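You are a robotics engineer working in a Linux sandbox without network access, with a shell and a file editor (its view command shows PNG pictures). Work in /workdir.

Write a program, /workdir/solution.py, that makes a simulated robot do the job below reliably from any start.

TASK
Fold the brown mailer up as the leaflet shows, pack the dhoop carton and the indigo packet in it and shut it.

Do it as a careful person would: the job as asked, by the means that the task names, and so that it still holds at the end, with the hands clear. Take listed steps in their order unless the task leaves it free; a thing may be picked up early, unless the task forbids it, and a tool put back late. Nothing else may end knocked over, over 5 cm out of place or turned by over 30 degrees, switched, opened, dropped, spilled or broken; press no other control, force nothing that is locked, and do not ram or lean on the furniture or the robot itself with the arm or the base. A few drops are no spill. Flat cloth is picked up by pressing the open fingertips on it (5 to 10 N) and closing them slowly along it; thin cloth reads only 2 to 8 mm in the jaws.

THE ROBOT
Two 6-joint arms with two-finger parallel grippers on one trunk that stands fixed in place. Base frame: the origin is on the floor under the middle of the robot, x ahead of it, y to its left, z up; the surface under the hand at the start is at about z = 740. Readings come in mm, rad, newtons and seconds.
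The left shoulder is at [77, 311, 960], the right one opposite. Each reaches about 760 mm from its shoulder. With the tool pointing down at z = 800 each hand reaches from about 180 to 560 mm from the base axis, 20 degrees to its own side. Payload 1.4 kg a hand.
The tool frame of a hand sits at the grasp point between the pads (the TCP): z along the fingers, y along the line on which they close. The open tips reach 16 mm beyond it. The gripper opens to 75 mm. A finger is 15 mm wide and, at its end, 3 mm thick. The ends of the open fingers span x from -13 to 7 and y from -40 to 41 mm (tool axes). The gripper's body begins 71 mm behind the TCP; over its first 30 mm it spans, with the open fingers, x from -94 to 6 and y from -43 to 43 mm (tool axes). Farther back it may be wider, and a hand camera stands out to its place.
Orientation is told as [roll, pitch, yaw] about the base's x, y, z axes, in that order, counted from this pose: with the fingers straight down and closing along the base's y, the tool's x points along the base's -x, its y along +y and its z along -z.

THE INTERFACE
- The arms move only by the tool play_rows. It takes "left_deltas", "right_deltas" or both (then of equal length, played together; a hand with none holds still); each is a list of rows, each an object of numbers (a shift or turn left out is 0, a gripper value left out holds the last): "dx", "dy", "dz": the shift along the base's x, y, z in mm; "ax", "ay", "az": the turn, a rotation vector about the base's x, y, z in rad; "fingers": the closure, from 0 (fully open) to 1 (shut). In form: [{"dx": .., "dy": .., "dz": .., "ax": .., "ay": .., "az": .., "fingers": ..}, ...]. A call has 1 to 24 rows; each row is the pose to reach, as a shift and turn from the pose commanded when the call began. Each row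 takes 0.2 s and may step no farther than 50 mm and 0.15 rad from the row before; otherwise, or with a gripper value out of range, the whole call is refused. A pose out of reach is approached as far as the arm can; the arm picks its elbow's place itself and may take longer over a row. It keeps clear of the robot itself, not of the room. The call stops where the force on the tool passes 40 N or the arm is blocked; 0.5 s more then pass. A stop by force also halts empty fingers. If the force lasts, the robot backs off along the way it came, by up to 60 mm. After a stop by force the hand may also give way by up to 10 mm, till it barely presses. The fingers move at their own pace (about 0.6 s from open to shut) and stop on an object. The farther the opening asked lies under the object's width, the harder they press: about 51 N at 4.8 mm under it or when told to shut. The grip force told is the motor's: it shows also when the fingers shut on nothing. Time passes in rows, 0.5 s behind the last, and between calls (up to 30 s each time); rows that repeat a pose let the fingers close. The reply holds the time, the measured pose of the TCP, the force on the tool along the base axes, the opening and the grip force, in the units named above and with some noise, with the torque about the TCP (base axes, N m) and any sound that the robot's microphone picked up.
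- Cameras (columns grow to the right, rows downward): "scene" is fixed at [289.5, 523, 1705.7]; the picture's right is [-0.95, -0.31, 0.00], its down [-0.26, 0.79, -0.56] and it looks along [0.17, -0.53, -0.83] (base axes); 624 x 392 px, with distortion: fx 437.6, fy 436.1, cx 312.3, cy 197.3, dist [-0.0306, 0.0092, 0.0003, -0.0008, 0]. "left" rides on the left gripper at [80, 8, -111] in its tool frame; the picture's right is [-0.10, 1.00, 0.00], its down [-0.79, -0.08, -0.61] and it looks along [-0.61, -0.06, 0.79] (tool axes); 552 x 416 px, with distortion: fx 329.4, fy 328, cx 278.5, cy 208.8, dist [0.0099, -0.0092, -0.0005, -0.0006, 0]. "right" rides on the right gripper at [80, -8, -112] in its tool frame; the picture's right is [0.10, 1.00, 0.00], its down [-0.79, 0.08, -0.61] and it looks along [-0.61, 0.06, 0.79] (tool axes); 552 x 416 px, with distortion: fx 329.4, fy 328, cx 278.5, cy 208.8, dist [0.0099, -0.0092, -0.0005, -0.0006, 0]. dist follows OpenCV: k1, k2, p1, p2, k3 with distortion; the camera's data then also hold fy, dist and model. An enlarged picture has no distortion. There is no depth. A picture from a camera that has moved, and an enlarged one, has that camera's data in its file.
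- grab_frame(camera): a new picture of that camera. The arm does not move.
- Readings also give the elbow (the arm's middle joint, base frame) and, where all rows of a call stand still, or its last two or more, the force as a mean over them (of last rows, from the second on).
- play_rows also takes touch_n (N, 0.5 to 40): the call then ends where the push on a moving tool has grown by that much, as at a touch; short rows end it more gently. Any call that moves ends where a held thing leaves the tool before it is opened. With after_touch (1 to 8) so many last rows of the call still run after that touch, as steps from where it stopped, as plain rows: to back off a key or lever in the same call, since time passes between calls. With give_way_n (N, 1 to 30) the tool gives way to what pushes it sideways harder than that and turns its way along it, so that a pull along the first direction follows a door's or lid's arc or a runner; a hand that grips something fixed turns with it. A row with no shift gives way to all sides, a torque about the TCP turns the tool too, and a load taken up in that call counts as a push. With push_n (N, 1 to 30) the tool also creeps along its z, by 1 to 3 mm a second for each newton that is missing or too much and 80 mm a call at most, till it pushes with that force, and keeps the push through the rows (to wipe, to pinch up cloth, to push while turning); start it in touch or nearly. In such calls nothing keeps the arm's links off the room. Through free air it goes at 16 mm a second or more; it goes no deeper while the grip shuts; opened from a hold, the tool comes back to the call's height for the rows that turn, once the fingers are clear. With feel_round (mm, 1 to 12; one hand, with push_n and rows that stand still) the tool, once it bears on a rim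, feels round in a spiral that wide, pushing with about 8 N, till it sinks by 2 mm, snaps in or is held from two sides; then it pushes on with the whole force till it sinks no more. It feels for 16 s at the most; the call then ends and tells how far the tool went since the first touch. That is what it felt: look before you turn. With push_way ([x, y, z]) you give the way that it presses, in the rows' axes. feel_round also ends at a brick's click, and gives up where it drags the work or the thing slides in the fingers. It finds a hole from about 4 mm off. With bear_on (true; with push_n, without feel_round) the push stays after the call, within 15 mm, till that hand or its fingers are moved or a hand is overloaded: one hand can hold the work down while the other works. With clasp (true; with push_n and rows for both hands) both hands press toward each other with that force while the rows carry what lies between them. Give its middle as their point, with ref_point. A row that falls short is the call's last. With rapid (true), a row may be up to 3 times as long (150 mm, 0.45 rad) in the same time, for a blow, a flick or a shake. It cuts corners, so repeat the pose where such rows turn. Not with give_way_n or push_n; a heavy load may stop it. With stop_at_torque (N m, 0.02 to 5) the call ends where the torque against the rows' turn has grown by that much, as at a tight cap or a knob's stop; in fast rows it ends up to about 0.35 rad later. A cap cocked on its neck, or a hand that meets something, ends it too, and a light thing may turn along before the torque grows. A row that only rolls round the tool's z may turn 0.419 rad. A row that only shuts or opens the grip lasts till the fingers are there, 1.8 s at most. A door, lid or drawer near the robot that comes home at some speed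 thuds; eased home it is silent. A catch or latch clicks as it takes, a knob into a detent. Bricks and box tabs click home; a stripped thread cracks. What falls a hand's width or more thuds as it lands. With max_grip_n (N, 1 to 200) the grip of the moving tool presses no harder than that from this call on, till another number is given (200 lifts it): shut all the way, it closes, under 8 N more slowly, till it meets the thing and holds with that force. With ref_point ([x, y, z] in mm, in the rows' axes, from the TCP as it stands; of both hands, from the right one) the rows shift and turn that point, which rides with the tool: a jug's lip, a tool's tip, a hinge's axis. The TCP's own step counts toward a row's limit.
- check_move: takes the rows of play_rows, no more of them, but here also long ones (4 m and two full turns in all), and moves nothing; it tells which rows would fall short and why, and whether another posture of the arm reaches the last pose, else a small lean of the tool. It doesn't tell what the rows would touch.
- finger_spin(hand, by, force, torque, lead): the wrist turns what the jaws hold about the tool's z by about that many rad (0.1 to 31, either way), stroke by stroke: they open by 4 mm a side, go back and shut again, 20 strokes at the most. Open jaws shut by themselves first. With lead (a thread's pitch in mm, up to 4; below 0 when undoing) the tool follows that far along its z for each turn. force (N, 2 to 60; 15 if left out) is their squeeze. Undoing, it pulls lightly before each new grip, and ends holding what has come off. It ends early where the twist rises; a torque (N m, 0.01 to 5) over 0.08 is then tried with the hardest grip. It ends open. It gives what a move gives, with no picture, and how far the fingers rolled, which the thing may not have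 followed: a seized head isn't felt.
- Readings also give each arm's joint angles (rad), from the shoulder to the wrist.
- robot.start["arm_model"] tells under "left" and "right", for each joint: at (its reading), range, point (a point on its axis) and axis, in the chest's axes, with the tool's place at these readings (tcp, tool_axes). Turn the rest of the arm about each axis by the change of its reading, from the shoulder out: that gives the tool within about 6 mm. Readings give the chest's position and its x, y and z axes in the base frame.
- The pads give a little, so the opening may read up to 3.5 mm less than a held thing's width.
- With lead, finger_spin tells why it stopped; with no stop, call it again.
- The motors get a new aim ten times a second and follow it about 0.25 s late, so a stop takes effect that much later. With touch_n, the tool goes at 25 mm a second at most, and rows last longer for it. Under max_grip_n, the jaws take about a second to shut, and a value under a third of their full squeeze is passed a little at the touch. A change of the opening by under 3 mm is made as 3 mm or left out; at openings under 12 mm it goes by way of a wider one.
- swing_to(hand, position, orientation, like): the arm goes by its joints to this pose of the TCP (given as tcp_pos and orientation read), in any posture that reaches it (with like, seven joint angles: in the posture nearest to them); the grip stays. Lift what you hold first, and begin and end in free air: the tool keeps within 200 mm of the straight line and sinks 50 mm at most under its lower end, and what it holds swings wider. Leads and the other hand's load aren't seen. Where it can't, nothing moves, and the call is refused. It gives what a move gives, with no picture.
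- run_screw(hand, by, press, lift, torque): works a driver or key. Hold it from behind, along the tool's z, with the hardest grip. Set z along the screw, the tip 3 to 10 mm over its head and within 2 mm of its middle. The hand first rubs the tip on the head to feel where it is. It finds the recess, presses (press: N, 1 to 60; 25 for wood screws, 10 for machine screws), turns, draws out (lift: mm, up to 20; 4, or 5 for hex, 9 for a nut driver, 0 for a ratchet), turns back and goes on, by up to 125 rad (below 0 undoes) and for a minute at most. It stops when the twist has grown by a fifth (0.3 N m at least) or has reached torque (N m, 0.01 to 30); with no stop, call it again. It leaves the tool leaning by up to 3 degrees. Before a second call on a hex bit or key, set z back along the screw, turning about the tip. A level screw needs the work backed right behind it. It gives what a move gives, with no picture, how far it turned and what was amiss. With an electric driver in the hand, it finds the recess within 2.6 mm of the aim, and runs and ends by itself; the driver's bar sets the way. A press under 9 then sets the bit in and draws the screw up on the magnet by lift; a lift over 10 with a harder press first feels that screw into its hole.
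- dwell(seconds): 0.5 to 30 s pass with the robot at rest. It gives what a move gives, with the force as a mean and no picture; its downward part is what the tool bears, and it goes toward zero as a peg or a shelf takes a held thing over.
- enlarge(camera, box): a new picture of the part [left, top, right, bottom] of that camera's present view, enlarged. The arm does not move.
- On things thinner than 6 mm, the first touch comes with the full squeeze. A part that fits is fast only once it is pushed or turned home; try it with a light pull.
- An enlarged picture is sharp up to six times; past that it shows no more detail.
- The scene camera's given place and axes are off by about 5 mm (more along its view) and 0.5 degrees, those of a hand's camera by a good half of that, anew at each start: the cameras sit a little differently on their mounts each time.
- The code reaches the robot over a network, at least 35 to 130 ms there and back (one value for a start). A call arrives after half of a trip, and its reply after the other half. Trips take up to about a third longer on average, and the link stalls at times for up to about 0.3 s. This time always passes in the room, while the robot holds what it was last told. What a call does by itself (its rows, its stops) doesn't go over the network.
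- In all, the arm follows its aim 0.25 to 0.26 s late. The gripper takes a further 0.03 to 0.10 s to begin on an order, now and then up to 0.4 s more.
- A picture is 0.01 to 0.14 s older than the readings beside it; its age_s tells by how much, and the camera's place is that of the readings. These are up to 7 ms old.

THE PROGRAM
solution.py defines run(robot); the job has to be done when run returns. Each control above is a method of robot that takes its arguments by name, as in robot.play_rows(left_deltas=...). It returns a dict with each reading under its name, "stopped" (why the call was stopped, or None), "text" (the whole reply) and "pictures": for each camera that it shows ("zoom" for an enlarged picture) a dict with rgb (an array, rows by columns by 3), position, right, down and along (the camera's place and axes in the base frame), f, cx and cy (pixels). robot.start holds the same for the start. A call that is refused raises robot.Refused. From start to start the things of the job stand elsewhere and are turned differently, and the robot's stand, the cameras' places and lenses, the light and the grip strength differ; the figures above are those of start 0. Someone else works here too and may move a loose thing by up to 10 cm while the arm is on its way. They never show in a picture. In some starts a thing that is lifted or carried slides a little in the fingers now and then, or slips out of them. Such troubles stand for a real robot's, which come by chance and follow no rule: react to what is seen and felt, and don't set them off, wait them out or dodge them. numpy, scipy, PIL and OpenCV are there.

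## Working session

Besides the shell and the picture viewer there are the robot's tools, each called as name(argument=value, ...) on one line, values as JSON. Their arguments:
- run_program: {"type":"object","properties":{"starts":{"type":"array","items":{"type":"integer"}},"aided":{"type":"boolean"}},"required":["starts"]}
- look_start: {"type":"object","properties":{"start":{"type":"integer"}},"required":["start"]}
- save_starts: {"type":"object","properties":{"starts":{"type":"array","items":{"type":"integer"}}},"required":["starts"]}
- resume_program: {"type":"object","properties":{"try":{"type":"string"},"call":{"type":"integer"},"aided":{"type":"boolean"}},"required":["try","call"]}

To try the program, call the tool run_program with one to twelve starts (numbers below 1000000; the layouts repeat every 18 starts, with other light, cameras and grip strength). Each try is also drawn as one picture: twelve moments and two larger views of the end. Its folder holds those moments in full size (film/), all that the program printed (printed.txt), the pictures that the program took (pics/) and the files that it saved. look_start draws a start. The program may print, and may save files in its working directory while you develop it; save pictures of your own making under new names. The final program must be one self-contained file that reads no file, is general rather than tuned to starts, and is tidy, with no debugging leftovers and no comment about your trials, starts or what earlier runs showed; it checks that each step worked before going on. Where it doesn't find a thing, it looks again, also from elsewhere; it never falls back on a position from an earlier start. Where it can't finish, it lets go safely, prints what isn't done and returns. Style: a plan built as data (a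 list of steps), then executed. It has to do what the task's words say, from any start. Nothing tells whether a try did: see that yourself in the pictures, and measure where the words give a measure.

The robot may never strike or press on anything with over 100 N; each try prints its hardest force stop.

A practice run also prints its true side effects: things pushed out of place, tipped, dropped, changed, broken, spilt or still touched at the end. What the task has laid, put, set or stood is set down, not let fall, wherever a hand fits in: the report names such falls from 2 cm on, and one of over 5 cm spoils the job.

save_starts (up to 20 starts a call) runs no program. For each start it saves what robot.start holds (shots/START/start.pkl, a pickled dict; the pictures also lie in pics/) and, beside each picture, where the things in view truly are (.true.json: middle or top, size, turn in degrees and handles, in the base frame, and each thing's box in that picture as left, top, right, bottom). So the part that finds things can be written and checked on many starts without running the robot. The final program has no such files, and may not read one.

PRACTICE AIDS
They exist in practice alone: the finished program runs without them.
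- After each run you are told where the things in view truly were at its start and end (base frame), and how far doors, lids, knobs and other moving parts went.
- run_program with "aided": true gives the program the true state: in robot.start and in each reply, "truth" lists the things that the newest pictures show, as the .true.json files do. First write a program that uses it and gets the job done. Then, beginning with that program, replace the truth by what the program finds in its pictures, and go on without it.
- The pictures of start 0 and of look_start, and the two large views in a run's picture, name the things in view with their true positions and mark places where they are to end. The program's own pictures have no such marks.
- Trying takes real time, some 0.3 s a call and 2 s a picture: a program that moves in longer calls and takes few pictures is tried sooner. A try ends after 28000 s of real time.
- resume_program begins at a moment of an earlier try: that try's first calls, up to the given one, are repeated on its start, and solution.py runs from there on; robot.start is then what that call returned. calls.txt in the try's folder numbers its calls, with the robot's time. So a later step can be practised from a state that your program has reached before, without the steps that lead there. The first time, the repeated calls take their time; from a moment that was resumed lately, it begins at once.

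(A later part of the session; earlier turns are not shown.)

run_program(starts=[220,221,222,223], aided=true)

```text
start 220: the program ran to its end; ended at 311 s after 206 calls; force stops 0; side effects: none; picture: runs/152_start220/film.png
truly, at the start (base frame, mm): brown mailer middle [353.0, 71.0, 741.0], turned -109.0 degrees; dhoop carton middle [475.0, 373.0, 749.0], turned -53.0 degrees; brown mailer inside top [357.0, 70.0, 743.0], turned -109.0 degrees; indigo packet middle [353.0, -294.0, 751.0], turned -130.0 degrees; brown mailer right wall top middle [301.0, -82.0, 741.0], turned to 0.0 degrees (shut 90.0, open 0.0); brown mailer right inner wall middle [289.0, -115.0, 741.0], turned to 0.0 degrees (shut 90.0, open 0.0); brown mailer right outer wall middle [312.0, -48.0, 741.0], turned to -0.0 degrees (shut 90.0, open 0.0); brown mailer right front ear middle [233.0, -9.0, 741.0], turned to -0.0 degrees (shut 90.0, open 0.0); brown mailer right back ear middle [399.0, -66.0, 741.0], turned to 0.0 degrees (shut 90.0, open 0.0); brown mailer front wall middle [269.0, 100.0, 741.0], turned to 0.0 degrees (shut 90.0, open 0.0); brown mailer back wall middle [437.0, 42.0, 741.0], turned to -0.0 degrees (shut 90.0, open 0.0); brown mailer right lid wing middle [486.0, -86.0, 741.0], turned to 0.0 degrees (shut 90.0, open 0.0); brown mailer lid middle [520.0, 14.0, 741.0], turned to -0.0 degrees (shut 90.0, open 0.0); brown mailer left front ear middle [308.0, 208.0, 741.0], turned to -0.0 degrees (shut 90.0, open 0.0); brown mailer left inner wall middle [417.0, 258.0, 741.0], turned to 0.0 degrees (shut 90.0, open 0.0); brown mailer left outer wall middle [394.0, 190.0, 741.0], turned to -0.0 degrees (shut 90.0, open 0.0)
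truly, at the end (base frame, mm): brown mailer middle [353.0, 71.0, 741.0], turned -109.0 degrees; dhoop carton middle [477.0, 374.0, 749.0], turned -53.0 degrees; brown mailer inside top [357.0, 70.0, 743.0], turned -109.0 degrees; indigo packet middle [284.0, -344.0, 751.0], turned -128.0 degrees; brown mailer right inner wall middle [289.0, -115.0, 741.0], turned to 0.0 degrees (shut 90.0, open 0.0); brown mailer left inner wall middle [417.0, 258.0, 741.0], turned to 0.0 degrees (shut 90.0, open 0.0); brown mailer left wall top middle [406.0, 224.0, 741.0], turned to 0.0 degrees (shut 90.0, open 0.0); brown mailer left front ear middle [308.0, 208.0, 741.0], turned to -0.0 degrees (shut 90.0, open 0.0); brown mailer right wall top middle [301.0, -82.0, 741.0], turned to 0.0 degrees (shut 90.0, open 0.0); brown mailer left outer wall middle [394.0, 190.0, 741.0], turned to -0.0 degrees (shut 90.0, open 0.0); brown mailer right outer wall middle [312.0, -48.0, 741.0], turned to -0.0 degrees (shut 90.0, open 0.0); brown mailer right back ear middle [399.0, -66.0, 741.0], turned to 0.0 degrees (shut 90.0, open 0.0); brown mailer right lid wing middle [486.0, -86.0, 741.0], turned to 0.0 degrees (shut 90.0, open 0.0); brown mailer left back ear middle [473.0, 151.0, 741.0], turned to 0.0 degrees (shut 90.0, open 0.0); brown mailer right front ear middle [233.0, -9.0, 741.0], turned to -0.0 degrees (shut 90.0, open 0.0); brown mailer front wall middle [269.0, 100.0, 741.0], turned to 0.0 degrees (shut 90.0, open 0.0)
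truly, parts that move: brown mailer right wall top turns from 90 (shut) to 0 (open) degrees: 0 at the start, 0 to 0 on the way, 0 at the end; brown mailer right inner wall turns from 90 (shut) to 0 (open) degrees: 0 at the start, 0 to 0 on the way, 0 at the end; brown mailer right outer wall turns from 90 (shut) to 0 (open) degrees: -0 at the start, -0 to -0 on the way, -0 at the end; brown mailer right front ear turns from 90 (shut) to 0 (open) degrees: -0 at the start, -0 to -0 on the way, -0 at the end; brown mailer right back ear turns from 90 (shut) to 0 (open) degrees: 0 at the start, 0 to 0 on the way, 0 at the end; brown mailer front wall turns from 90 (shut) to 0 (open) degrees: 0 at the start, 0 to 0 on the way, 0 at the end; brown mailer back wall turns from 90 (shut) to 0 (open) degrees: -0 at the start, -0 to -0 on the way, -0 at the end; brown mailer right lid wing turns from 90 (shut) to 0 (open) degrees: 0 at the start, 0 to 0 on the way, 0 at the end

start 221: the program ran to its end; ended at 312 s after 200 calls; force stops 0; side effects: none; picture: runs/152_start221/film.png
truly, at the start (base frame, mm): brown mailer middle [393.0, 37.0, 741.0], turned -84.0 degrees; dhoop carton middle [391.0, 367.0, 749.0], turned 173.0 degrees; brown mailer inside top [397.0, 37.0, 743.0], turned -84.0 degrees; indigo packet middle [427.0, -303.0, 751.0], turned -109.0 degrees; brown mailer right front ear middle [317.0, -86.0, 741.0], turned to -0.0 degrees (shut 90.0, open 0.0); brown mailer right outer wall middle [406.0, -88.0, 741.0], turned to -0.0 degrees (shut 90.0, open 0.0); brown mailer right wall top middle [409.0, -124.0, 741.0], turned to 0.0 degrees (shut 90.0, open 0.0); brown mailer right inner wall middle [413.0, -159.0, 741.0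], turned to 0.0 degrees (shut 90.0, open 0.0); brown mailer front wall middle [304.0, 28.0, 741.0], turned to 0.0 degrees (shut 90.0, open 0.0); brown mailer left front ear middle [294.0, 142.0, 741.0], turned to -0.0 degrees (shut 90.0, open 0.0); brown mailer left outer wall middle [380.0, 162.0, 741.0], turned to -0.0 degrees (shut 90.0, open 0.0); brown mailer left wall top middle [376.0, 198.0, 741.0], turned to 0.0 degrees (shut 90.0, open 0.0); brown mailer right back ear middle [492.0, -68.0, 741.0], turned to 0.0 degrees (shut 90.0, open 0.0); brown mailer left inner wall middle [373.0, 233.0, 741.0], turned to 0.0 degrees (shut 90.0, open 0.0); brown mailer back wall middle [481.0, 46.0, 741.0], turned to -0.0 degrees (shut 90.0, open 0.0); brown mailer left back ear middle [468.0, 160.0, 741.0], turned to 0.0 degrees (shut 90.0, open 0.0)
truly, at the end (base frame, mm): brown mailer middle [393.0, 37.0, 741.0], turned -84.0 degrees; dhoop carton middle [388.0, 371.0, 749.0], turned 174.0 degrees; indigo packet middle [427.0, -302.0, 751.0], turned -109.0 degrees; brown mailer right inner wall middle [413.0, -159.0, 741.0], turned to 0.0 degrees (shut 90.0, open 0.0); brown mailer right wall top middle [409.0, -124.0, 741.0], turned to 0.0 degrees (shut 90.0, open 0.0); brown mailer right outer wall middle [406.0, -88.0, 741.0], turned to -0.0 degrees (shut 90.0, open 0.0); brown mailer left inner wall middle [373.0, 233.0, 741.0], turned to 0.0 degrees (shut 90.0, open 0.0); brown mailer right front ear middle [317.0, -86.0, 741.0], turned to -0.0 degrees (shut 90.0, open 0.0); brown mailer right back ear middle [492.0, -68.0, 741.0], turned to 0.0 degrees (shut 90.0, open 0.0); brown mailer left wall top middle [376.0, 198.0, 741.0], turned to 0.0 degrees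 (shut 90.0, open 0.0); brown mailer left outer wall middle [380.0, 162.0, 741.0], turned to -0.0 degrees (shut 90.0, open 0.0); brown mailer right lid wing middle [579.0, -50.0, 741.0], turned to 0.0 degrees (shut 90.0, open 0.0); brown mailer left front ear middle [294.0, 142.0, 741.0], turned to -0.0 degrees (shut 90.0, open 0.0); brown mailer left back ear middle [468.0, 160.0, 741.0], turned to 0.0 degrees (shut 90.0, open 0.0); brown mailer front wall middle [304.0, 28.0, 741.0], turned to 0.0 degrees (shut 90.0, open 0.0); brown mailer back wall middle [481.0, 46.0, 741.0], turned to -0.0 degrees (shut 90.0, open 0.0)
truly, parts that move: brown mailer right front ear turns from 90 (shut) to 0 (open) degrees: -0 at the start, -0 to -0 on the way, -0 at the end; brown mailer right outer wall turns from 90 (shut) to 0 (open) degrees: -0 at the start, -0 to -0 on the way, -0 at the end; brown mailer right wall top turns from 90 (shut) to 0 (open) degrees: 0 at the start, 0 to 0 on the way, 0 at the end; brown mailer right inner wall turns from 90 (shut) to 0 (open) degrees: 0 at the start, 0 to 0 on the way, 0 at the end; brown mailer front wall turns from 90 (shut) to 0 (open) degrees: 0 at the start, 0 to 0 on the way, 0 at the end; brown mailer left front ear turns from 90 (shut) to 0 (open) degrees: -0 at the start, -0 to -0 on the way, -0 at the end; brown mailer left outer wall turns from 90 (shut) to 0 (open) degrees: -0 at the start, -0 to -0 on the way, -0 at the end; brown mailer left wall top turns from 90 (shut) to 0 (open) degrees: 0 at the start, 0 to 0 on the way, 0 at the end

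start 222: the program ran to its end; ended at 317 s after 209 calls; force stops 0; side effects: none; picture: runs/152_start222/film.png
truly, at the start (base frame, mm): brown mailer middle [378.0, -69.0, 741.0], turned -117.0 degrees; dhoop carton middle [303.0, 172.0, 749.0], turned 167.0 degrees; brown mailer inside top [381.0, -71.0, 743.0], turned -117.0 degrees; indigo packet middle [615.0, -457.0, 751.0], turned -168.0 degrees; brown mailer left front ear middle [351.0, 73.0, 741.0], turned to -0.0 degrees (shut 90.0, open 0.0); brown mailer front wall middle [298.0, -29.0, 741.0], turned to 0.0 degrees (shut 90.0, open 0.0); brown mailer left outer wall middle [434.0, 44.0, 741.0], turned to -0.0 degrees (shut 90.0, open 0.0); brown mailer left wall top middle [450.0, 76.0, 741.0], turned to 0.0 degrees (shut 90.0, open 0.0); brown mailer right front ear middle [248.0, -133.0, 741.0], turned to -0.0 degrees (shut 90.0, open 0.0); brown mailer left inner wall middle [466.0, 107.0, 741.0], turned to 0.0 degrees (shut 90.0, open 0.0); brown mailer right outer wall middle [322.0, -182.0, 741.0], turned to -0.0 degrees (shut 90.0, open 0.0); brown mailer right inner wall middle [290.0, -245.0, 741.0], turned to 0.0 degrees (shut 90.0, open 0.0); brown mailer left back ear middle [508.0, -5.0, 741.0], turned to 0.0 degrees (shut 90.0, open 0.0); brown mailer back wall middle [458.0, -109.0, 741.0], turned to -0.0 degrees (shut 90.0, open 0.0); brown mailer right wall top middle [306.0, -214.0, 741.0], turned to 0.0 degrees (shut 90.0, open 0.0); brown mailer right back ear middle [405.0, -211.0, 741.0], turned to 0.0 degrees (shut 90.0, open 0.0)
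truly, at the end (base frame, mm): brown mailer middle [378.0, -69.0, 741.0], turned -117.0 degrees; dhoop carton middle [306.0, 177.0, 749.0], turned 165.0 degrees; brown mailer inside top [381.0, -71.0, 743.0], turned -117.0 degrees; indigo packet middle [625.0, -465.0, 751.0], turned -170.0 degrees; brown mailer right lid wing middle [488.0, -243.0, 741.0], turned to 0.0 degrees (shut 90.0, open 0.0); brown mailer tuck flap middle [611.0, -185.0, 741.0], turned to -0.0 degrees (shut 90.0, open 0.0); brown mailer lid middle [536.0, -148.0, 741.0], turned to -0.0 degrees (shut 90.0, open 0.0); brown mailer right back ear middle [405.0, -211.0, 741.0], turned to 0.0 degrees (shut 90.0, open 0.0); brown mailer left inner wall middle [466.0, 107.0, 741.0], turned to 0.0 degrees (shut 90.0, open 0.0); brown mailer left front ear middle [351.0, 73.0, 741.0], turned to -0.0 degrees (shut 90.0, open 0.0); brown mailer left wall top middle [450.0, 76.0, 741.0], turned to 0.0 degrees (shut 90.0, open 0.0); brown mailer back wall middle [458.0, -109.0, 741.0], turned to -0.0 degrees (shut 90.0, open 0.0); brown mailer right inner wall middle [290.0, -245.0, 741.0], turned to 0.0 degrees (shut 90.0, open 0.0); brown mailer right wall top middle [306.0, -214.0, 741.0], turned to 0.0 degrees (shut 90.0, open 0.0); brown mailer right outer wall middle [322.0, -182.0, 741.0], turned to -0.0 degrees (shut 90.0, open 0.0); brown mailer left outer wall middle [434.0, 44.0, 741.0], turned to -0.0 degrees (shut 90.0, open 0.0)
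truly, parts that move: brown mailer left front ear turns from 90 (shut) to 0 (open) degrees: -0 at the start, -0 to -0 on the way, -0 at the end; brown mailer front wall turns from 90 (shut) to 0 (open) degrees: 0 at the start, 0 to 0 on the way, 0 at the end; brown mailer left outer wall turns from 90 (shut) to 0 (open) degrees: -0 at the start, -0 to -0 on the way, -0 at the end; brown mailer left wall top turns from 90 (shut) to 0 (open) degrees: 0 at the start, 0 to 0 on the way, 0 at the end; brown mailer right front ear turns from 90 (shut) to 0 (open) degrees: -0 at the start, -0 to -0 on the way, -0 at the end; brown mailer left inner wall turns from 90 (shut) to 0 (open) degrees: 0 at the start, 0 to 0 on the way, 0 at the end; brown mailer right outer wall turns from 90 (shut) to 0 (open) degrees: -0 at the start, -0 to -0 on the way, -0 at the end; brown mailer right inner wall turns from 90 (shut) to 0 (open) degrees: 0 at the start, 0 to 0 on the way, 0 at the end

start 223: the program ran to its end; ended at 316 s after 205 calls; force stops 0; side effects: none; picture: runs/152_start223/film.png
truly, at the start (base frame, mm): brown mailer middle [373.0, -28.0, 741.0], turned -92.0 degrees; dhoop carton middle [501.0, 294.0, 749.0], turned 176.0 degrees; brown mailer inside top [377.0, -28.0, 743.0], turned -92.0 degrees; indigo packet middle [449.0, -332.0, 751.0], turned 78.0 degrees; brown mailer left front ear middle [289.0, 90.0, 741.0], turned to -0.0 degrees (shut 90.0, open 0.0); brown mailer front wall middle [284.0, -25.0, 741.0], turned to 0.0 degrees (shut 90.0, open 0.0); brown mailer left outer wall middle [377.0, 98.0, 741.0], turned to -0.0 degrees (shut 90.0, open 0.0); brown mailer left wall top middle [378.0, 134.0, 741.0],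 turned to 0.0 degrees (shut 90.0, open 0.0); brown mailer left inner wall middle [379.0, 169.0, 741.0], turned to 0.0 degrees (shut 90.0, open 0.0); brown mailer left back ear middle [464.0, 84.0, 741.0], turned to 0.0 degrees (shut 90.0, open 0.0); brown mailer right front ear middle [281.0, -140.0, 741.0], turned to -0.0 degrees (shut 90.0, open 0.0); brown mailer back wall middle [462.0, -31.0, 741.0], turned to -0.0 degrees (shut 90.0, open 0.0); brown mailer right outer wall middle [369.0, -154.0, 741.0], turned to -0.0 degrees (shut 90.0, open 0.0); brown mailer right inner wall middle [366.0, -225.0, 741.0], turned to 0.0 degrees (shut 90.0, open 0.0); brown mailer left lid wing middle [553.0, 72.0, 741.0], turned to 0.0 degrees (shut 90.0, open 0.0); brown mailer right wall top middle [368.0, -190.0, 741.0], turned to 0.0 degrees (shut 90.0, open 0.0)
truly, at the end (base frame, mm): brown mailer middle [373.0, -28.0, 741.0], turned -92.0 degrees; dhoop carton middle [497.0, 302.0, 749.0], turned 176.0 degrees; brown mailer inside top [377.0, -28.0, 743.0], turned -92.0 degrees; indigo packet middle [447.0, -332.0, 751.0], turned 79.0 degrees; brown mailer right inner wall middle [366.0, -225.0, 741.0], turned to 0.0 degrees (shut 90.0, open 0.0); brown mailer right wall top middle [368.0, -190.0, 741.0], turned to 0.0 degrees (shut 90.0, open 0.0); brown mailer right back ear middle [457.0, -146.0, 741.0], turned to 0.0 degrees (shut 90.0, open 0.0); brown mailer right outer wall middle [369.0, -154.0, 741.0], turned to -0.0 degrees (shut 90.0, open 0.0); brown mailer right lid wing middle [546.0, -140.0, 741.0], turned to 0.0 degrees (shut 90.0, open 0.0); brown mailer right front ear middle [281.0, -140.0, 741.0], turned to -0.0 degrees (shut 90.0, open 0.0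); brown mailer left inner wall middle [379.0, 169.0, 741.0], turned to 0.0 degrees (shut 90.0, open 0.0); brown mailer back wall middle [462.0, -31.0, 741.0], turned to -0.0 degrees (shut 90.0, open 0.0); brown mailer lid middle [549.0, -34.0, 741.0], turned to -0.0 degrees (shut 90.0, open 0.0); brown mailer left wall top middle [378.0, 134.0, 741.0], turned to 0.0 degrees (shut 90.0, open 0.0); brown mailer front wall middle [284.0, -25.0, 741.0], turned to 0.0 degrees (shut 90.0, open 0.0); brown mailer left outer wall middle [377.0, 98.0, 741.0], turned to -0.0 degrees (shut 90.0, open 0.0)
truly, parts that move: brown mailer left front ear turns from 90 (shut) to 0 (open) degrees: -0 at the start, -0 to -0 on the way, -0 at the end; brown mailer front wall turns from 90 (shut) to 0 (open) degrees: 0 at the start, 0 to 0 on the way, 0 at the end; brown mailer left outer wall turns from 90 (shut) to 0 (open) degrees: -0 at the start, -0 to -0 on the way, -0 at the end; brown mailer left wall top turns from 90 (shut) to 0 (open) degrees: 0 at the start, 0 to 0 on the way, 0 at the end; brown mailer left inner wall turns from 90 (shut) to 0 (open) degrees: 0 at the start, 0 to 0 on the way, 0 at the end; brown mailer left back ear turns from 90 (shut) to 0 (open) degrees: 0 at the start, 0 to 0 on the way, 0 at the end; brown mailer right front ear turns from 90 (shut) to 0 (open) degrees: -0 at the start, -0 to -0 on the way, -0 at the end; brown mailer back wall turns from 90 (shut) to 0 (open) degrees: -0 at the start, -0 to -0 on the way, -0 at the end
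```

```bash
cd /workdir; for d in runs/152_*; do echo "== $d"; grep "trial\|^!!\| item" $d/log.txt | cut -c1-130 | head -50; cat $d/printed.txt | head; done
```

```text
== runs/152_start220
== trial call 38 t=69 real 66
 item 40 look_for/find_in_view dhoop 475,372 y127 true [475.0, 373.0, 749.0] y-53.0 t0
-- trial dhoop carton 15 0
 item 42 hover_over/find_in_view dhoop 476,374 y128 true [475.0, 373.0, 749.0] y-53.0 t0
 item 46 pick_up/find_in_view dhoop 475,371 y128 true [475.0, 373.0, 749.0] y-53.0 t0
-- trial dhoop carton 0 0
 item 54 hover_over/find_in_view dhoop 477,373 y127 true [476.0, 373.0, 749.0] y-52.0 t0
 item 58 pick_up/find_in_view dhoop 477,372 y127 true [476.0, 373.0, 749.0] y-52.0 t0
-- trial dhoop carton 30 0
 item 68 hover_over/find_in_view dhoop 477,375 y128 true [477.0, 374.0, 749.0] y-53.0 t0
 item 72 pick_up/find_in_view dhoop 477,372 y127 true [477.0, 374.0, 749.0] y-53.0 t0
-- trial dhoop carton 15 30
 item 80 hover_over/find_in_view dhoop 478,373 y127 true [477.0, 374.0, 749.0] y-53.0 t0
 item 84 pick_up/find_in_view dhoop 477,374 y127 true [477.0, 374.0, 749.0] y-53.0 t0
!! the dhoop carton does not show squarely between the fingers
 item 87 hover_over/find_in_view dhoop 477,375 y127 true [477.0, 374.0, 749.0] y-53.0 t0
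 item 89 hover_over/find_in_view dhoop 478,373 y127 true [477.0, 374.0, 749.0] y-53.0 t0
-- trial dhoop carton 15 -30
 item 102 hover_over/find_in_view dhoop 479,375 y127 true [478.0, 374.0, 749.0] y-53.0 t0
 item 106 pick_up/find_in_view dhoop none true [478.0, 374.0, 749.0] y-53.0 t0
!! the dhoop carton does not show squarely between the fingers
 item 109 hover_over/find_in_view dhoop none true [478.0, 374.0, 749.0] y-53.0 t0
 item 111 look_for/find_in_view dhoop 478,376 y127 true [478.0, 374.0, 749.0] y-53.0 t0
 item 113 hover_over/find_in_view dhoop 479,373 y127 true [478.0, 374.0, 749.0] y-53.0 t0
 item 124 look_for/find_in_view indig none true [353.0, -294.0, 751.0] y-130.0 t0
 item 126 look_for/find_in_view indig 350,-297 y51 true [353.0, -294.0, 751.0] y-130.0 t0
-- trial indigo packet 15 0
 item 128 hover_over/find_in_view indig 350,-296 y50 true [353.0, -294.0, 751.0] y-130.0 t0
 item 132 pick_up/find_in_view indig none true [279.0, -342.0, 751.0] y-128.0 t0
!! the indigo packet does not show squarely between the fingers
 item 135 hover_over/find_in_view indig none true [279.0, -342.0, 751.0] y-128.0 t0
 item 137 look_for/find_in_view indig none true [279.0, -342.0, 751.0] y-128.0 t0
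 item 139 look_for/find_in_view indig 274,-343 y53 true [279.0, -342.0, 751.0] y-128.0 t0
 item 141 hover_over/find_in_view indig 275,-345 y52 true [279.0, -342.0, 751.0] y-128.0 t0
-- trial indigo packet 0 0
 item 151 hover_over/find_in_view indig 276,-345 y52 true [279.0, -343.0, 751.0] y-128.0 t0
 item 154 pick_up/find_in_view indig 276,-344 y52 true [279.0, -343.0, 751.0] y-128.0 t0
-- trial indigo packet 30 0
 item 161 hover_over/find_in_view indig 277,-345 y52 true [280.0, -343.0, 751.0] y-128.0 t0
 item 164 pick_up/find_in_view indig 277,-343 y52 true [280.0, -343.0, 751.0] y-128.0 t0
-- trial indigo packet 15 30
 item 171 hover_over/find_in_view indig 278,-346 y52 true [282.0, -344.0, 751.0] y-128.0 t0
 item 175 pick_up/find_in_view indig 278,-343 y52 true [282.0, -344.0, 751.0] y-128.0 t0
!! the indigo packet does not show squarely between the fingers
 item 178 hover_over/find_in_view indig 279,-345 y53 true [282.0, -344.0, 751.0] y-128.0 t0
 item 180 hover_over/find_in_view indig 278,-346 y52 true [282.0, -344.0, 751.0] y-128.0 t0
-- trial indigo packet 15 -30
 item 191 hover_over/find_in_view indig 280,-346 y52 true [284.0, -344.0, 751.0] y-128.0 t0
 item 194 pick_up/find_in_view indig 279,-344 y52 true [284.0, -344.0, 751.0] y-128.0 t0
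!! the indigo packet does not show squarely between the fingers
== runs/152_start221
== trial call 38 t=69 real 65
 item 40 look_for/find_in_view dhoop none true [391.0, 367.0, 749.0] y173.0 t0
 item 42 look_for/find_in_view dhoop 389,366 y174 true [391.0, 367.0, 749.0] y173.0 t0
-- trial dhoop carton 15 0
 item 44 hover_over/find_in_view dhoop 389,366 y173 true [391.0, 367.0, 749.0] y173.0 t0
 item 48 pick_up/find_in_view dhoop 389,365 y173 true [391.0, 367.0, 749.0] y173.0 t0
-- trial dhoop carton 0 0
 item 56 hover_over/find_in_view dhoop 389,367 y173 true [390.0, 367.0, 749.0] y173.0 t0
 item 60 pick_up/find_in_view dhoop 389,367 y173 true [390.0, 367.0, 749.0] y173.0 t0
-- trial dhoop carton 30 0
 item 68 hover_over/find_in_view dhoop none true [390.0, 368.0, 749.0] y173.0 t0
 item 70 look_for/find_in_view dhoop 388,368 y174 true [390.0, 368.0, 749.0] y173.0 t0
 item 74 pick_up/find_in_view dhoop 389,366 y173 true [390.0, 368.0, 749.0] y173.0 t0
-- trial dhoop carton 15 30
 item 81 hover_over/find_in_view dhoop 387,369 y174 true [388.0, 370.0, 749.0] y174.0 t0
 item 85 pick_up/find_in_view dhoop 386,368 y174 true [388.0, 370.0, 749.0] y174.0 t0
!! the dhoop carton does not show squarely between the fingers
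 item 88 hover_over/find_in_view dhoop 385,370 y174 true [388.0, 370.0, 749.0] y174.0 t0
 item 90 hover_over/find_in_view dhoop 386,369 y174 true [388.0, 370.0, 749.0] y174.0 t0
-- trial dhoop carton 15 -30
 item 101 hover_over/find_in_view dhoop 386,370 y174 true [387.0, 370.0, 749.0] y174.0 t0
 item 105 pick_up/find_in_view dhoop none true [387.0, 370.0, 749.0] y174.0 t0
!! the dhoop carton does not show squarely between the fingers
 item 108 hover_over/find_in_view dhoop none true [387.0, 370.0, 749.0] y174.0 t0
 item 110 look_for/find_in_view dhoop 386,371 y174 true [387.0, 370.0, 749.0] y174.0 t0
 item 112 hover_over/find_in_view dhoop 386,369 y174 true [387.0, 370.0, 749.0] y174.0 t0
 item 121 look_for/find_in_view indig 426,-301 y72 true [427.0, -303.0, 751.0] y-109.0 t0
-- trial indigo packet 15 0
 item 123 hover_over/find_in_view indig 426,-301 y71 true [427.0, -303.0, 751.0] y-109.0 t0
 item 127 pick_up/find_in_view indig 425,-301 y72 true [427.0, -303.0, 751.0] y-109.0 t0
-- trial indigo packet 0 0
 item 136 hover_over/find_in_view indig 425,-302 y71 true [427.0, -302.0, 751.0] y-109.0 t0
 item 140 pick_up/find_in_view indig 425,-302 y72 true [427.0, -302.0, 751.0] y-109.0 t0
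-- trial indigo packet 30 0
 item 147 hover_over/find_in_view indig 424,-303 y71 true [426.0, -302.0, 751.0] y-109.0 t0
 item 151 pick_up/find_in_view indig 424,-301 y72 true [426.0, -302.0, 751.0] y-109.0 t0
-- trial indigo packet 15 30
 item 159 hover_over/find_in_view indig 425,-301 y72 true [426.0, -302.0, 751.0] y-109.0 t0
 item 163 pick_up/find_in_view indig 425,-300 y72 true [426.0, -302.0, 751.0] y-109.0 t0
!! the indigo packet does not show squarely between the fingers
 item 166 hover_over/find_in_view indig none true [426.0, -302.0, 751.0] y-109.0 t0
 item 168 look_for/find_in_view indig 425,-302 y72 true [426.0, -302.0, 751.0] y-109.0 t0
 item 170 hover_over/find_in_view indig 425,-300 y71 true [426.0, -302.0, 751.0] y-109.0 t0
-- trial indigo packet 15 -30
 item 182 hover_over/find_in_view indig 426,-302 y71 true [428.0, -302.0, 751.0] y-109.0 t0
 item 186 pick_up/find_in_view indig 426,-301 y71 true [428.0, -302.0, 751.0] y-109.0 t0
!! the indigo packet does not show squarely between the fingers
 item 189 hover_over/find_in_view indig 426,-302 y71 true [428.0, -302.0, 751.0] y-109.0 t0
 item 191 hover_over/find_in_view indig 426,-300 y72 true [428.0, -302.0, 751.0] y-109.0 t0
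== runs/152_start222
== trial call 38 t=67 real 64
 item 40 look_for/find_in_view dhoop none true [303.0, 172.0, 749.0] y167.0 t0
 item 42 look_for/find_in_view dhoop 302,174 y166 true [303.0, 172.0, 749.0] y167.0 t0
-- trial dhoop carton 15 0
 item 44 hover_over/find_in_view dhoop 302,172 y166 true [303.0, 172.0, 749.0] y167.0 t0
 item 47 pick_up/find_in_view dhoop 301,172 y166 true [303.0, 172.0, 749.0] y167.0 t0
-- trial dhoop carton 0 0
 item 54 hover_over/find_in_view dhoop 302,173 y166 true [303.0, 172.0, 749.0] y167.0 t0
 item 58 pick_up/find_in_view dhoop 301,172 y166 true [303.0, 172.0, 749.0] y167.0 t0
-- trial dhoop carton 30 0
 item 65 hover_over/find_in_view dhoop 302,174 y165 true [304.0, 174.0, 749.0] y166.0 t0
 item 68 pick_up/find_in_view dhoop 301,173 y166 true [304.0, 174.0, 749.0] y166.0 t0
-- trial dhoop carton 15 30
 item 75 hover_over/find_in_view dhoop 304,175 y166 true [305.0, 175.0, 749.0] y166.0 t0
!! the fingers did not get down beside the dhoop carton
-- trial dhoop carton 15 -30
 item 88 hover_over/find_in_view dhoop 303,175 y165 true [305.0, 175.0, 749.0] y166.0 t0
 item 90 hover_over/find_in_view dhoop 304,176 y165 true [305.0, 175.0, 749.0] y166.0 t0
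 item 94 pick_up/find_in_view dhoop none true [305.0, 175.0, 749.0] y166.0 t0
!! the dhoop carton does not show squarely between the fingers
 item 97 hover_over/find_in_view dhoop none true [305.0, 175.0, 749.0] y166.0 t0
 item 99 look_for/find_in_view dhoop 305,176 y166 true [305.0, 175.0, 749.0] y166.0 t0
 item 101 hover_over/find_in_view dhoop 304,175 y165 true [305.0, 175.0, 749.0] y166.0 t0
 item 111 look_for/find_in_view indig none true [615.0, -457.0, 751.0] y-168.0 t0
 item 113 look_for/find_in_view indig none true [615.0, -457.0, 751.0] y-168.0 t0
 item 115 look_for/find_in_view indig 612,-462 y11 true [615.0, -457.0, 751.0] y-168.0 t0
-- trial indigo packet 15 0
 item 117 hover_over/find_in_view indig 614,-461 y12 true [615.0, -457.0, 751.0] y-168.0 t0
 item 124 pick_up/find_in_view indig 615,-460 y12 true [615.0, -457.0, 751.0] y-168.0 t0
-- trial indigo packet 0 0
 item 132 hover_over/find_in_view indig 616,-463 y11 true [617.0, -459.0, 751.0] y-169.0 t0
 item 135 pick_up/find_in_view indig 616,-461 y11 true [617.0, -459.0, 751.0] y-169.0 t0
-- trial indigo packet 30 0
 item 144 hover_over/find_in_view indig 617,-466 y10 true [619.0, -460.0, 751.0] y-169.0 t0
 item 148 pick_up/find_in_view indig none true [619.0, -460.0, 751.0] y-169.0 t0
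!! the indigo packet does not show squarely between the fingers
 item 151 hover_over/find_in_view indig 618,-466 y10 true [619.0, -460.0, 751.0] y-169.0 t0
-- trial indigo packet 15 30
 item 167 hover_over/find_in_view indig 620,-468 y10 true [622.0, -463.0, 751.0] y-169.0 t0
 item 174 pick_up/find_in_view indig 623,-465 y11 true [622.0, -463.0, 751.0] y-169.0 t0
!! the indigo packet does not show squarely between the fingers
 item 177 hover_over/find_in_view indig 621,-468 y10 true [622.0, -463.0, 751.0] y-169.0 t0
 item 179 hover_over/find_in_view indig 620,-468 y10 true [622.0, -463.0, 751.0] y-169.0 t0
-- trial indigo packet 15 -30
 item 189 hover_over/find_in_view indig 622,-471 y10 true [624.0, -465.0, 751.0] y-170.0 t0
 item 194 pick_up/find_in_view indig none true [624.0, -465.0, 751.0] y-170.0 t0
!! the indigo packet does not show squarely between the fingers
 item 197 hover_over/find_in_view indig 621,-470 y10 true [624.0, -465.0, 751.0] y-170.0 t0
 item 199 hover_over/find_in_view indig 623,-469 y10 true [624.0, -465.0, 751.0] y-170.0 t0
== runs/152_start223
== trial call 38 t=68 real 64
 item 40 look_for/find_in_view dhoop 498,294 y175 true [501.0, 294.0, 749.0] y176.0 t0
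-- trial dhoop carton 15 0
 item 42 hover_over/find_in_view dhoop 499,295 y175 true [501.0, 294.0, 749.0] y176.0 t0
 item 46 pick_up/find_in_view dhoop 498,294 y175 true [501.0, 294.0, 749.0] y176.0 t0
-- trial dhoop carton 0 0
 item 54 hover_over/find_in_view dhoop 498,296 y175 true [499.0, 296.0, 749.0] y176.0 t0
 item 58 pick_up/find_in_view dhoop 497,295 y175 true [499.0, 296.0, 749.0] y176.0 t0
-- trial dhoop carton 30 0
 item 65 hover_over/find_in_view dhoop 497,298 y175 true [500.0, 296.0, 749.0] y175.0 t0
 item 68 pick_up/find_in_view dhoop 495,295 y175 true [500.0, 296.0, 749.0] y175.0 t0
-- trial dhoop carton 15 30
 item 79 hover_over/find_in_view dhoop 499,300 y175 true [501.0, 299.0, 749.0] y175.0 t0
 item 83 pick_up/find_in_view dhoop 496,299 y175 true [501.0, 299.0, 749.0] y175.0 t0
!! the dhoop carton does not show squarely between the fingers
 item 86 hover_over/find_in_view dhoop 499,301 y175 true [501.0, 299.0, 749.0] y175.0 t0
 item 88 hover_over/find_in_view dhoop 499,300 y175 true [501.0, 299.0, 749.0] y175.0 t0
-- trial dhoop carton 15 -30
 item 99 hover_over/find_in_view dhoop 497,303 y176 true [499.0, 301.0, 749.0] y176.0 t0
 item 103 pick_up/find_in_view dhoop none true [499.0, 301.0, 749.0] y176.0 t0
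!! the dhoop carton does not show squarely between the fingers
 item 106 hover_over/find_in_view dhoop none true [499.0, 301.0, 749.0] y176.0 t0
 item 108 look_for/find_in_view dhoop 497,303 y176 true [499.0, 301.0, 749.0] y176.0 t0
 item 110 hover_over/find_in_view dhoop 497,301 y176 true [499.0, 301.0, 749.0] y176.0 t0
 item 122 look_for/find_in_view indig 449,-330 y78 true [449.0, -332.0, 751.0] y78.0 t0
-- trial indigo packet 15 0
 item 124 hover_over/find_in_view indig 448,-330 y78 true [449.0, -332.0, 751.0] y78.0 t0
 item 128 pick_up/find_in_view indig 448,-330 y78 true [449.0, -332.0, 751.0] y78.0 t0
-- trial indigo packet 0 0
 item 137 hover_over/find_in_view indig 449,-331 y79 true [449.0, -332.0, 751.0] y79.0 t0
 item 141 pick_up/find_in_view indig none true [449.0, -332.0, 751.0] y79.0 t0
!! the indigo packet does not show squarely between the fingers
 item 144 hover_over/find_in_view indig 449,-332 y78 true [449.0, -332.0, 751.0] y79.0 t0
-- trial indigo packet 30 0
 item 155 hover_over/find_in_view indig 447,-331 y78 true [450.0, -332.0, 751.0] y78.0 t0
 item 159 pick_up/find_in_view indig 448,-330 y79 true [450.0, -332.0, 751.0] y78.0 t0
-- trial indigo packet 15 30
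 item 166 hover_over/find_in_view indig 447,-330 y78 true [448.0, -332.0, 751.0] y79.0 t0
 item 170 pick_up/find_in_view indig 447,-331 y79 true [448.0, -332.0, 751.0] y79.0 t0
!! the indigo packet does not show squarely between the fingers
 item 173 hover_over/find_in_view indig none true [448.0, -332.0, 751.0] y79.0 t0
 item 175 look_for/find_in_view indig 448,-332 y78 true [448.0, -332.0, 751.0] y79.0 t0
 item 177 hover_over/find_in_view indig 447,-330 y79 true [448.0, -332.0, 751.0] y79.0 t0
-- trial indigo packet 15 -30
 item 187 hover_over/find_in_view indig 447,-332 y78 true [448.0, -332.0, 751.0] y79.0 t0
 item 191 pick_up/find_in_view indig 446,-330 y79 true [448.0, -332.0, 751.0] y79.0 t0
!! the indigo packet does not show squarely between the fingers
 item 194 hover_over/find_in_view indig 447,-332 y78 true [448.0, -332.0, 751.0] y79.0 t0
 item 196 hover_over/find_in_view indig 447,-330 y79 true [448.0, -332.0, 751.0] y79.0 t0
```

```bash
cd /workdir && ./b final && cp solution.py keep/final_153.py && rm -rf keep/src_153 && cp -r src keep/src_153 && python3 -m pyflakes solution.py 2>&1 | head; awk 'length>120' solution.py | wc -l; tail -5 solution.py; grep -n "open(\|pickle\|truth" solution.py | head
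```

```text
python3.13: No module named pyflakes
0
    for index, step in enumerate(PLAN):
        if not carry_out(job, step):
            let_go(job)
            print('Not done:', '; '.join(each.name for each in PLAN[index:]))
            break
```

run_program(starts=[264,265,266,267,268,269,270,271,272,273,274,275], aided=false)

```text
start 264: the program ran to its end; ended at 900 s after 445 calls; force stops 0; side effects: none; picture: runs/153_start264/film.png
truly, at the start (base frame, mm): brown mailer middle [395.0, 157.0, 741.0], turned -59.0 degrees; dhoop carton middle [453.0, 440.0, 749.0], turned -148.0 degrees; brown mailer inside top [398.0, 159.0, 743.0], turned -59.0 degrees; indigo packet middle [617.0, -163.0, 751.0], turned -72.0 degrees; brown mailer left inner wall middle [293.0, 326.0, 741.0], turned to 0.0 degrees (shut 90.0, open 0.0); brown mailer left wall top middle [311.0, 296.0, 741.0], turned to 0.0 degrees (shut 90.0, open 0.0); brown mailer left outer wall middle [330.0, 265.0, 741.0], turned to -0.0 degrees (shut 90.0, open 0.0); brown mailer left back ear middle [410.0, 301.0, 741.0], turned to 0.0 degrees (shut 90.0, open 0.0); brown mailer left front ear middle [260.0, 211.0, 741.0], turned to -0.0 degrees (shut 90.0, open 0.0); brown mailer left lid wing middle [491.0, 339.0, 741.0], turned to 0.0 degrees (shut 90.0, open 0.0); yellow t-shirt middle [444.0, -760.0, 742.0], its own corners (two of the hem, then the upper outer ends) [[239.0, -911.0, 742.0], [240.0, -610.0, 743.0], [546.0, -530.0, 743.0], [546.0, -991.0, 743.0]], the middle of its top edge [625.0, -760.0, 742.0], 100% lying open
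truly, at the end (base frame, mm): brown mailer middle [438.0, 2.0, 741.0], turned -90.0 degrees; brown mailer left wall top middle [438.0, 92.0, 807.0], turned to 86.7 degrees (shut 90.0, open 0.0); brown mailer right wall top middle [437.0, -88.0, 807.0], turned to 89.2 degrees (shut 90.0, open 0.0); brown mailer left lid wing middle [439.0, 81.0, 780.0], turned to 96.6 degrees (shut 90.0, open 0.0); brown mailer right lid wing middle [439.0, -78.0, 780.0], turned to 94.2 degrees (shut 90.0, open 0.0); brown mailer left front ear middle [406.0, 92.0, 773.0], turned to 89.5 degrees (shut 90.0, open 0.0); brown mailer left inner wall middle [438.0, 89.0, 775.0], turned to 92.6 degrees (shut 90.0, open 0.0); brown mailer left outer wall middle [438.0, 96.0, 774.0], turned to 89.6 degrees (shut 90.0, open 0.0); brown mailer lid middle [438.0, 2.0, 804.0], turned to 91.3 degrees (shut 90.0, open 0.0); brown mailer right front ear middle [406.0, -88.0, 773.0], turned to 89.5 degrees (shut 90.0, open 0.0); brown mailer right inner wall middle [437.0, -84.0, 775.0], turned to 90.1 degrees (shut 90.0, open 0.0); brown mailer right outer wall middle [437.0, -91.0, 774.0], turned to 89.6 degrees (shut 90.0, open 0.0); brown mailer front wall middle [381.0, 2.0, 774.0], turned to 89.2 degrees (shut 90.0, open 0.0); brown mailer tuck flap middle [384.0, 2.0, 773.0], turned to 88.4 degrees (shut 90.0, open 0.0); brown mailer back wall middle [494.0, 2.0, 774.0], turned to 91.2 degrees (shut 90.0, open 0.0); mailer leaflet middle [785.0, 109.0, 873.0], turned -91.0 degrees
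truly, parts that move: brown mailer left inner wall turns from 90 (shut) to 0 (open) degrees: 0 at the start, 0 to 110.4 on the way, 92.6 at the end; brown mailer left wall top turns from 90 (shut) to 0 (open) degrees: 0 at the start, -0.8 to 91.6 on the way, 86.7 at the end; brown mailer left outer wall turns from 90 (shut) to 0 (open) degrees: -0 at the start, -6.1 to 90.6 on the way, 89.6 at the end; brown mailer left back ear turns from 90 (shut) to 0 (open) degrees: 0 at the start, -14.2 to 144.5 on the way, 89.5 at the end; brown mailer left front ear turns from 90 (shut) to 0 (open) degrees: -0 at the start, -5.7 to 145.1 on the way, 89.5 at the end; brown mailer left lid wing turns from 90 (shut) to 0 (open) degrees: 0 at the start, -3.8 to 149.2 on the way, 96.6 at the end; brown mailer front wall turns from 90 (shut) to 0 (open) degrees: 0 at the start, -1 to 138.7 on the way, 89.2 at the end; brown mailer right front ear turns from 90 (shut) to 0 (open) degrees: -0 at the start, -5.7 to 144.9 on the way, 89.5 at the end

start 265: the program ran to its end; ended at 802 s after 414 calls; force stops 0; side effects: none; picture: runs/153_start265/film.png
truly, at the start (base frame, mm): brown mailer middle [398.0, 63.0, 741.0], turned -79.0 degrees; dhoop carton middle [610.0, 297.0, 749.0], turned -57.0 degrees; brown mailer inside top [402.0, 63.0, 743.0], turned -79.0 degrees; indigo packet middle [539.0, -246.0, 751.0], turned -125.0 degrees; brown mailer left inner wall middle [360.0, 256.0, 741.0], turned to 0.0 degrees (shut 90.0, open 0.0); brown mailer left wall top middle [367.0, 221.0, 741.0], turned to 0.0 degrees (shut 90.0, open 0.0); brown mailer left outer wall middle [374.0, 186.0, 741.0], turned to -0.0 degrees (shut 90.0, open 0.0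); brown mailer left front ear middle [290.0, 158.0, 741.0], turned to -0.0 degrees (shut 90.0, open 0.0); brown mailer right inner wall middle [437.0, -131.0, 741.0], turned to 0.0 degrees (shut 90.0, open 0.0); brown mailer left back ear middle [462.0, 193.0, 741.0], turned to 0.0 degrees (shut 90.0, open 0.0)
truly, at the end (base frame, mm): brown mailer middle [435.0, -11.0, 741.0], turned -83.0 degrees; brown mailer left wall top middle [424.0, 79.0, 807.0], turned to 88.1 degrees (shut 90.0, open 0.0); brown mailer right wall top middle [446.0, -101.0, 807.0], turned to 88.7 degrees (shut 90.0, open 0.0); brown mailer left lid wing middle [426.0, 68.0, 780.0], turned to 96.4 degrees (shut 90.0, open 0.0); brown mailer right lid wing middle [445.0, -90.0, 780.0], turned to 94.8 degrees (shut 90.0, open 0.0); brown mailer lid middle [435.0, -11.0, 804.0], turned to 91.3 degrees (shut 90.0, open 0.0); brown mailer left outer wall middle [423.0, 82.0, 774.0], turned to 89.6 degrees (shut 90.0, open 0.0); brown mailer left inner wall middle [424.0, 75.0, 775.0], turned to 91.2 degrees (shut 90.0, open 0.0); brown mailer left front ear middle [392.0, 75.0, 773.0], turned to 89.5 degrees (shut 90.0, open 0.0); brown mailer right front ear middle [414.0, -104.0, 773.0], turned to 89.5 degrees (shut 90.0, open 0.0); brown mailer right inner wall middle [445.0, -97.0, 775.0], turned to 90.7 degrees (shut 90.0, open 0.0); brown mailer right outer wall middle [446.0, -104.0, 774.0], turned to 89.6 degrees (shut 90.0, open 0.0); brown mailer front wall middle [378.0, -18.0, 774.0], turned to 89.3 degrees (shut 90.0, open 0.0); brown mailer tuck flap middle [381.0, -18.0, 773.0], turned to 88.3 degrees (shut 90.0, open 0.0); brown mailer back wall middle [490.0, -4.0, 774.0],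 turned to 91.1 degrees (shut 90.0, open 0.0); mailer leaflet middle [820.0, 130.0, 873.0], turned -85.0 degrees
truly, parts that move: brown mailer left inner wall turns from 90 (shut) to 0 (open) degrees: 0 at the start, 0 to 104.4 on the way, 91.2 at the end; brown mailer left wall top turns from 90 (shut) to 0 (open) degrees: 0 at the start, 0 to 95.5 on the way, 88.1 at the end; brown mailer left outer wall turns from 90 (shut) to 0 (open) degrees: -0 at the start, -5.7 to 90.5 on the way, 89.6 at the end; brown mailer left front ear turns from 90 (shut) to 0 (open) degrees: -0 at the start, -6.4 to 144.8 on the way, 89.5 at the end; brown mailer right inner wall turns from 90 (shut) to 0 (open) degrees: 0 at the start, 0 to 107.5 on the way, 90.7 at the end; brown mailer left back ear turns from 90 (shut) to 0 (open) degrees: 0 at the start, -12.9 to 145 on the way, 89.5 at the end; brown mailer front wall turns from 90 (shut) to 0 (open) degrees: 0 at the start, -1.5 to 139.2 on the way, 89.3 at the end; brown mailer back wall turns from 90 (shut) to 0 (open) degrees: -0 at the start, -0.2 to 142.3 on the way, 91.1 at the end

start 266: the program ran to its end; ended at 778 s after 404 calls; force stops 0; side effects: none; picture: runs/153_start266/film.png
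truly, at the start (base frame, mm): brown mailer middle [315.0, 0.0, 741.0], turned -69.0 degrees; dhoop carton middle [534.0, 259.0, 749.0], turned -6.0 degrees; brown mailer inside top [319.0, 1.0, 743.0], turned -69.0 degrees; indigo packet middle [491.0, -297.0, 751.0], turned -77.0 degrees; brown mailer left inner wall middle [245.0, 184.0, 741.0], turned to 0.0 degrees (shut 90.0, open 0.0); brown mailer left wall top middle [257.0, 151.0, 741.0], turned to 0.0 degrees (shut 90.0, open 0.0); brown mailer right inner wall middle [386.0, -184.0, 741.0], turned to 0.0 degrees (shut 90.0, open 0.0); brown mailer left back ear middle [356.0, 139.0, 741.0], turned to 0.0 degrees (shut 90.0, open 0.0); brown mailer left outer wall middle [270.0, 118.0, 741.0], turned to -0.0 degrees (shut 90.0, open 0.0); brown mailer right front ear middle [275.0, -139.0, 741.0], turned to -0.0 degrees (shut 90.0, open 0.0); brown mailer left lid wing middle [442.0, 162.0, 741.0], turned to 0.0 degrees (shut 90.0, open 0.0); brown mailer right wall top middle [373.0, -151.0, 741.0], turned to 0.0 degrees (shut 90.0, open 0.0); brown mailer right outer wall middle [360.0, -118.0, 741.0], turned to -0.0 degrees (shut 90.0, open 0.0)
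truly, at the end (base frame, mm): brown mailer middle [439.0, -4.0, 741.0], turned -89.0 degrees; brown mailer right wall top middle [440.0, -94.0, 807.0], turned to 89.4 degrees (shut 90.0, open 0.0); brown mailer left wall top middle [438.0, 86.0, 807.0], turned to 87.2 degrees (shut 90.0, open 0.0); brown mailer right lid wing middle [441.0, -85.0, 780.0], turned to 93.2 degrees (shut 90.0, open 0.0); brown mailer left lid wing middle [439.0, 75.0, 780.0], turned to 96.8 degrees (shut 90.0, open 0.0); brown mailer lid middle [439.0, -4.0, 804.0], turned to 91.2 degrees (shut 90.0, open 0.0); brown mailer right front ear middle [408.0, -95.0, 773.0], turned to 89.5 degrees (shut 90.0, open 0.0); brown mailer right inner wall middle [440.0, -91.0, 775.0], turned to 90.0 degrees (shut 90.0, open 0.0); brown mailer right outer wall middle [440.0, -98.0, 774.0], turned to 89.6 degrees (shut 90.0, open 0.0); brown mailer left front ear middle [406.0, 86.0, 773.0], turned to 89.5 degrees (shut 90.0, open 0.0); brown mailer left inner wall middle [438.0, 82.0, 775.0], turned to 92.1 degrees (shut 90.0, open 0.0); brown mailer left outer wall middle [438.0, 89.0, 774.0], turned to 89.6 degrees (shut 90.0, open 0.0); brown mailer front wall middle [382.0, -5.0, 774.0], turned to 89.2 degrees (shut 90.0, open 0.0); brown mailer tuck flap middle [385.0, -5.0, 773.0], turned to 88.4 degrees (shut 90.0, open 0.0); brown mailer back wall middle [495.0, -4.0, 774.0], turned to 91.2 degrees (shut 90.0, open 0.0); mailer leaflet middle [769.0, -29.0, 873.0], turned -89.0 degrees
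truly, parts that move: brown mailer left inner wall turns from 90 (shut) to 0 (open) degrees: 0 at the start, 0 to 105.1 on the way, 92.1 at the end; brown mailer left wall top turns from 90 (shut) to 0 (open) degrees: 0 at the start, -0.6 to 92 on the way, 87.2 at the end; brown mailer right inner wall turns from 90 (shut) to 0 (open) degrees: 0 at the start, 0 to 105.7 on the way, 90 at the end; brown mailer left back ear turns from 90 (shut) to 0 (open) degrees: 0 at the start, -13.6 to 145.3 on the way, 89.5 at the end; brown mailer left outer wall turns from 90 (shut) to 0 (open) degrees: -0 at the start, -4.2 to 90.5 on the way, 89.6 at the end; brown mailer right front ear turns from 90 (shut) to 0 (open) degrees: -0 at the start, -6.4 to 145.7 on the way, 89.5 at the end; brown mailer left lid wing turns from 90 (shut) to 0 (open) degrees: 0 at the start, -4.3 to 153.8 on the way, 96.8 at the end; brown mailer right wall top turns from 90 (shut) to 0 (open) degrees: 0 at the start, 0 to 93.2 on the way, 89.4 at the end

start 267: the program ran to its end; ended at 804 s after 410 calls; force stops 0; side effects: none; picture: runs/153_start267/film.png
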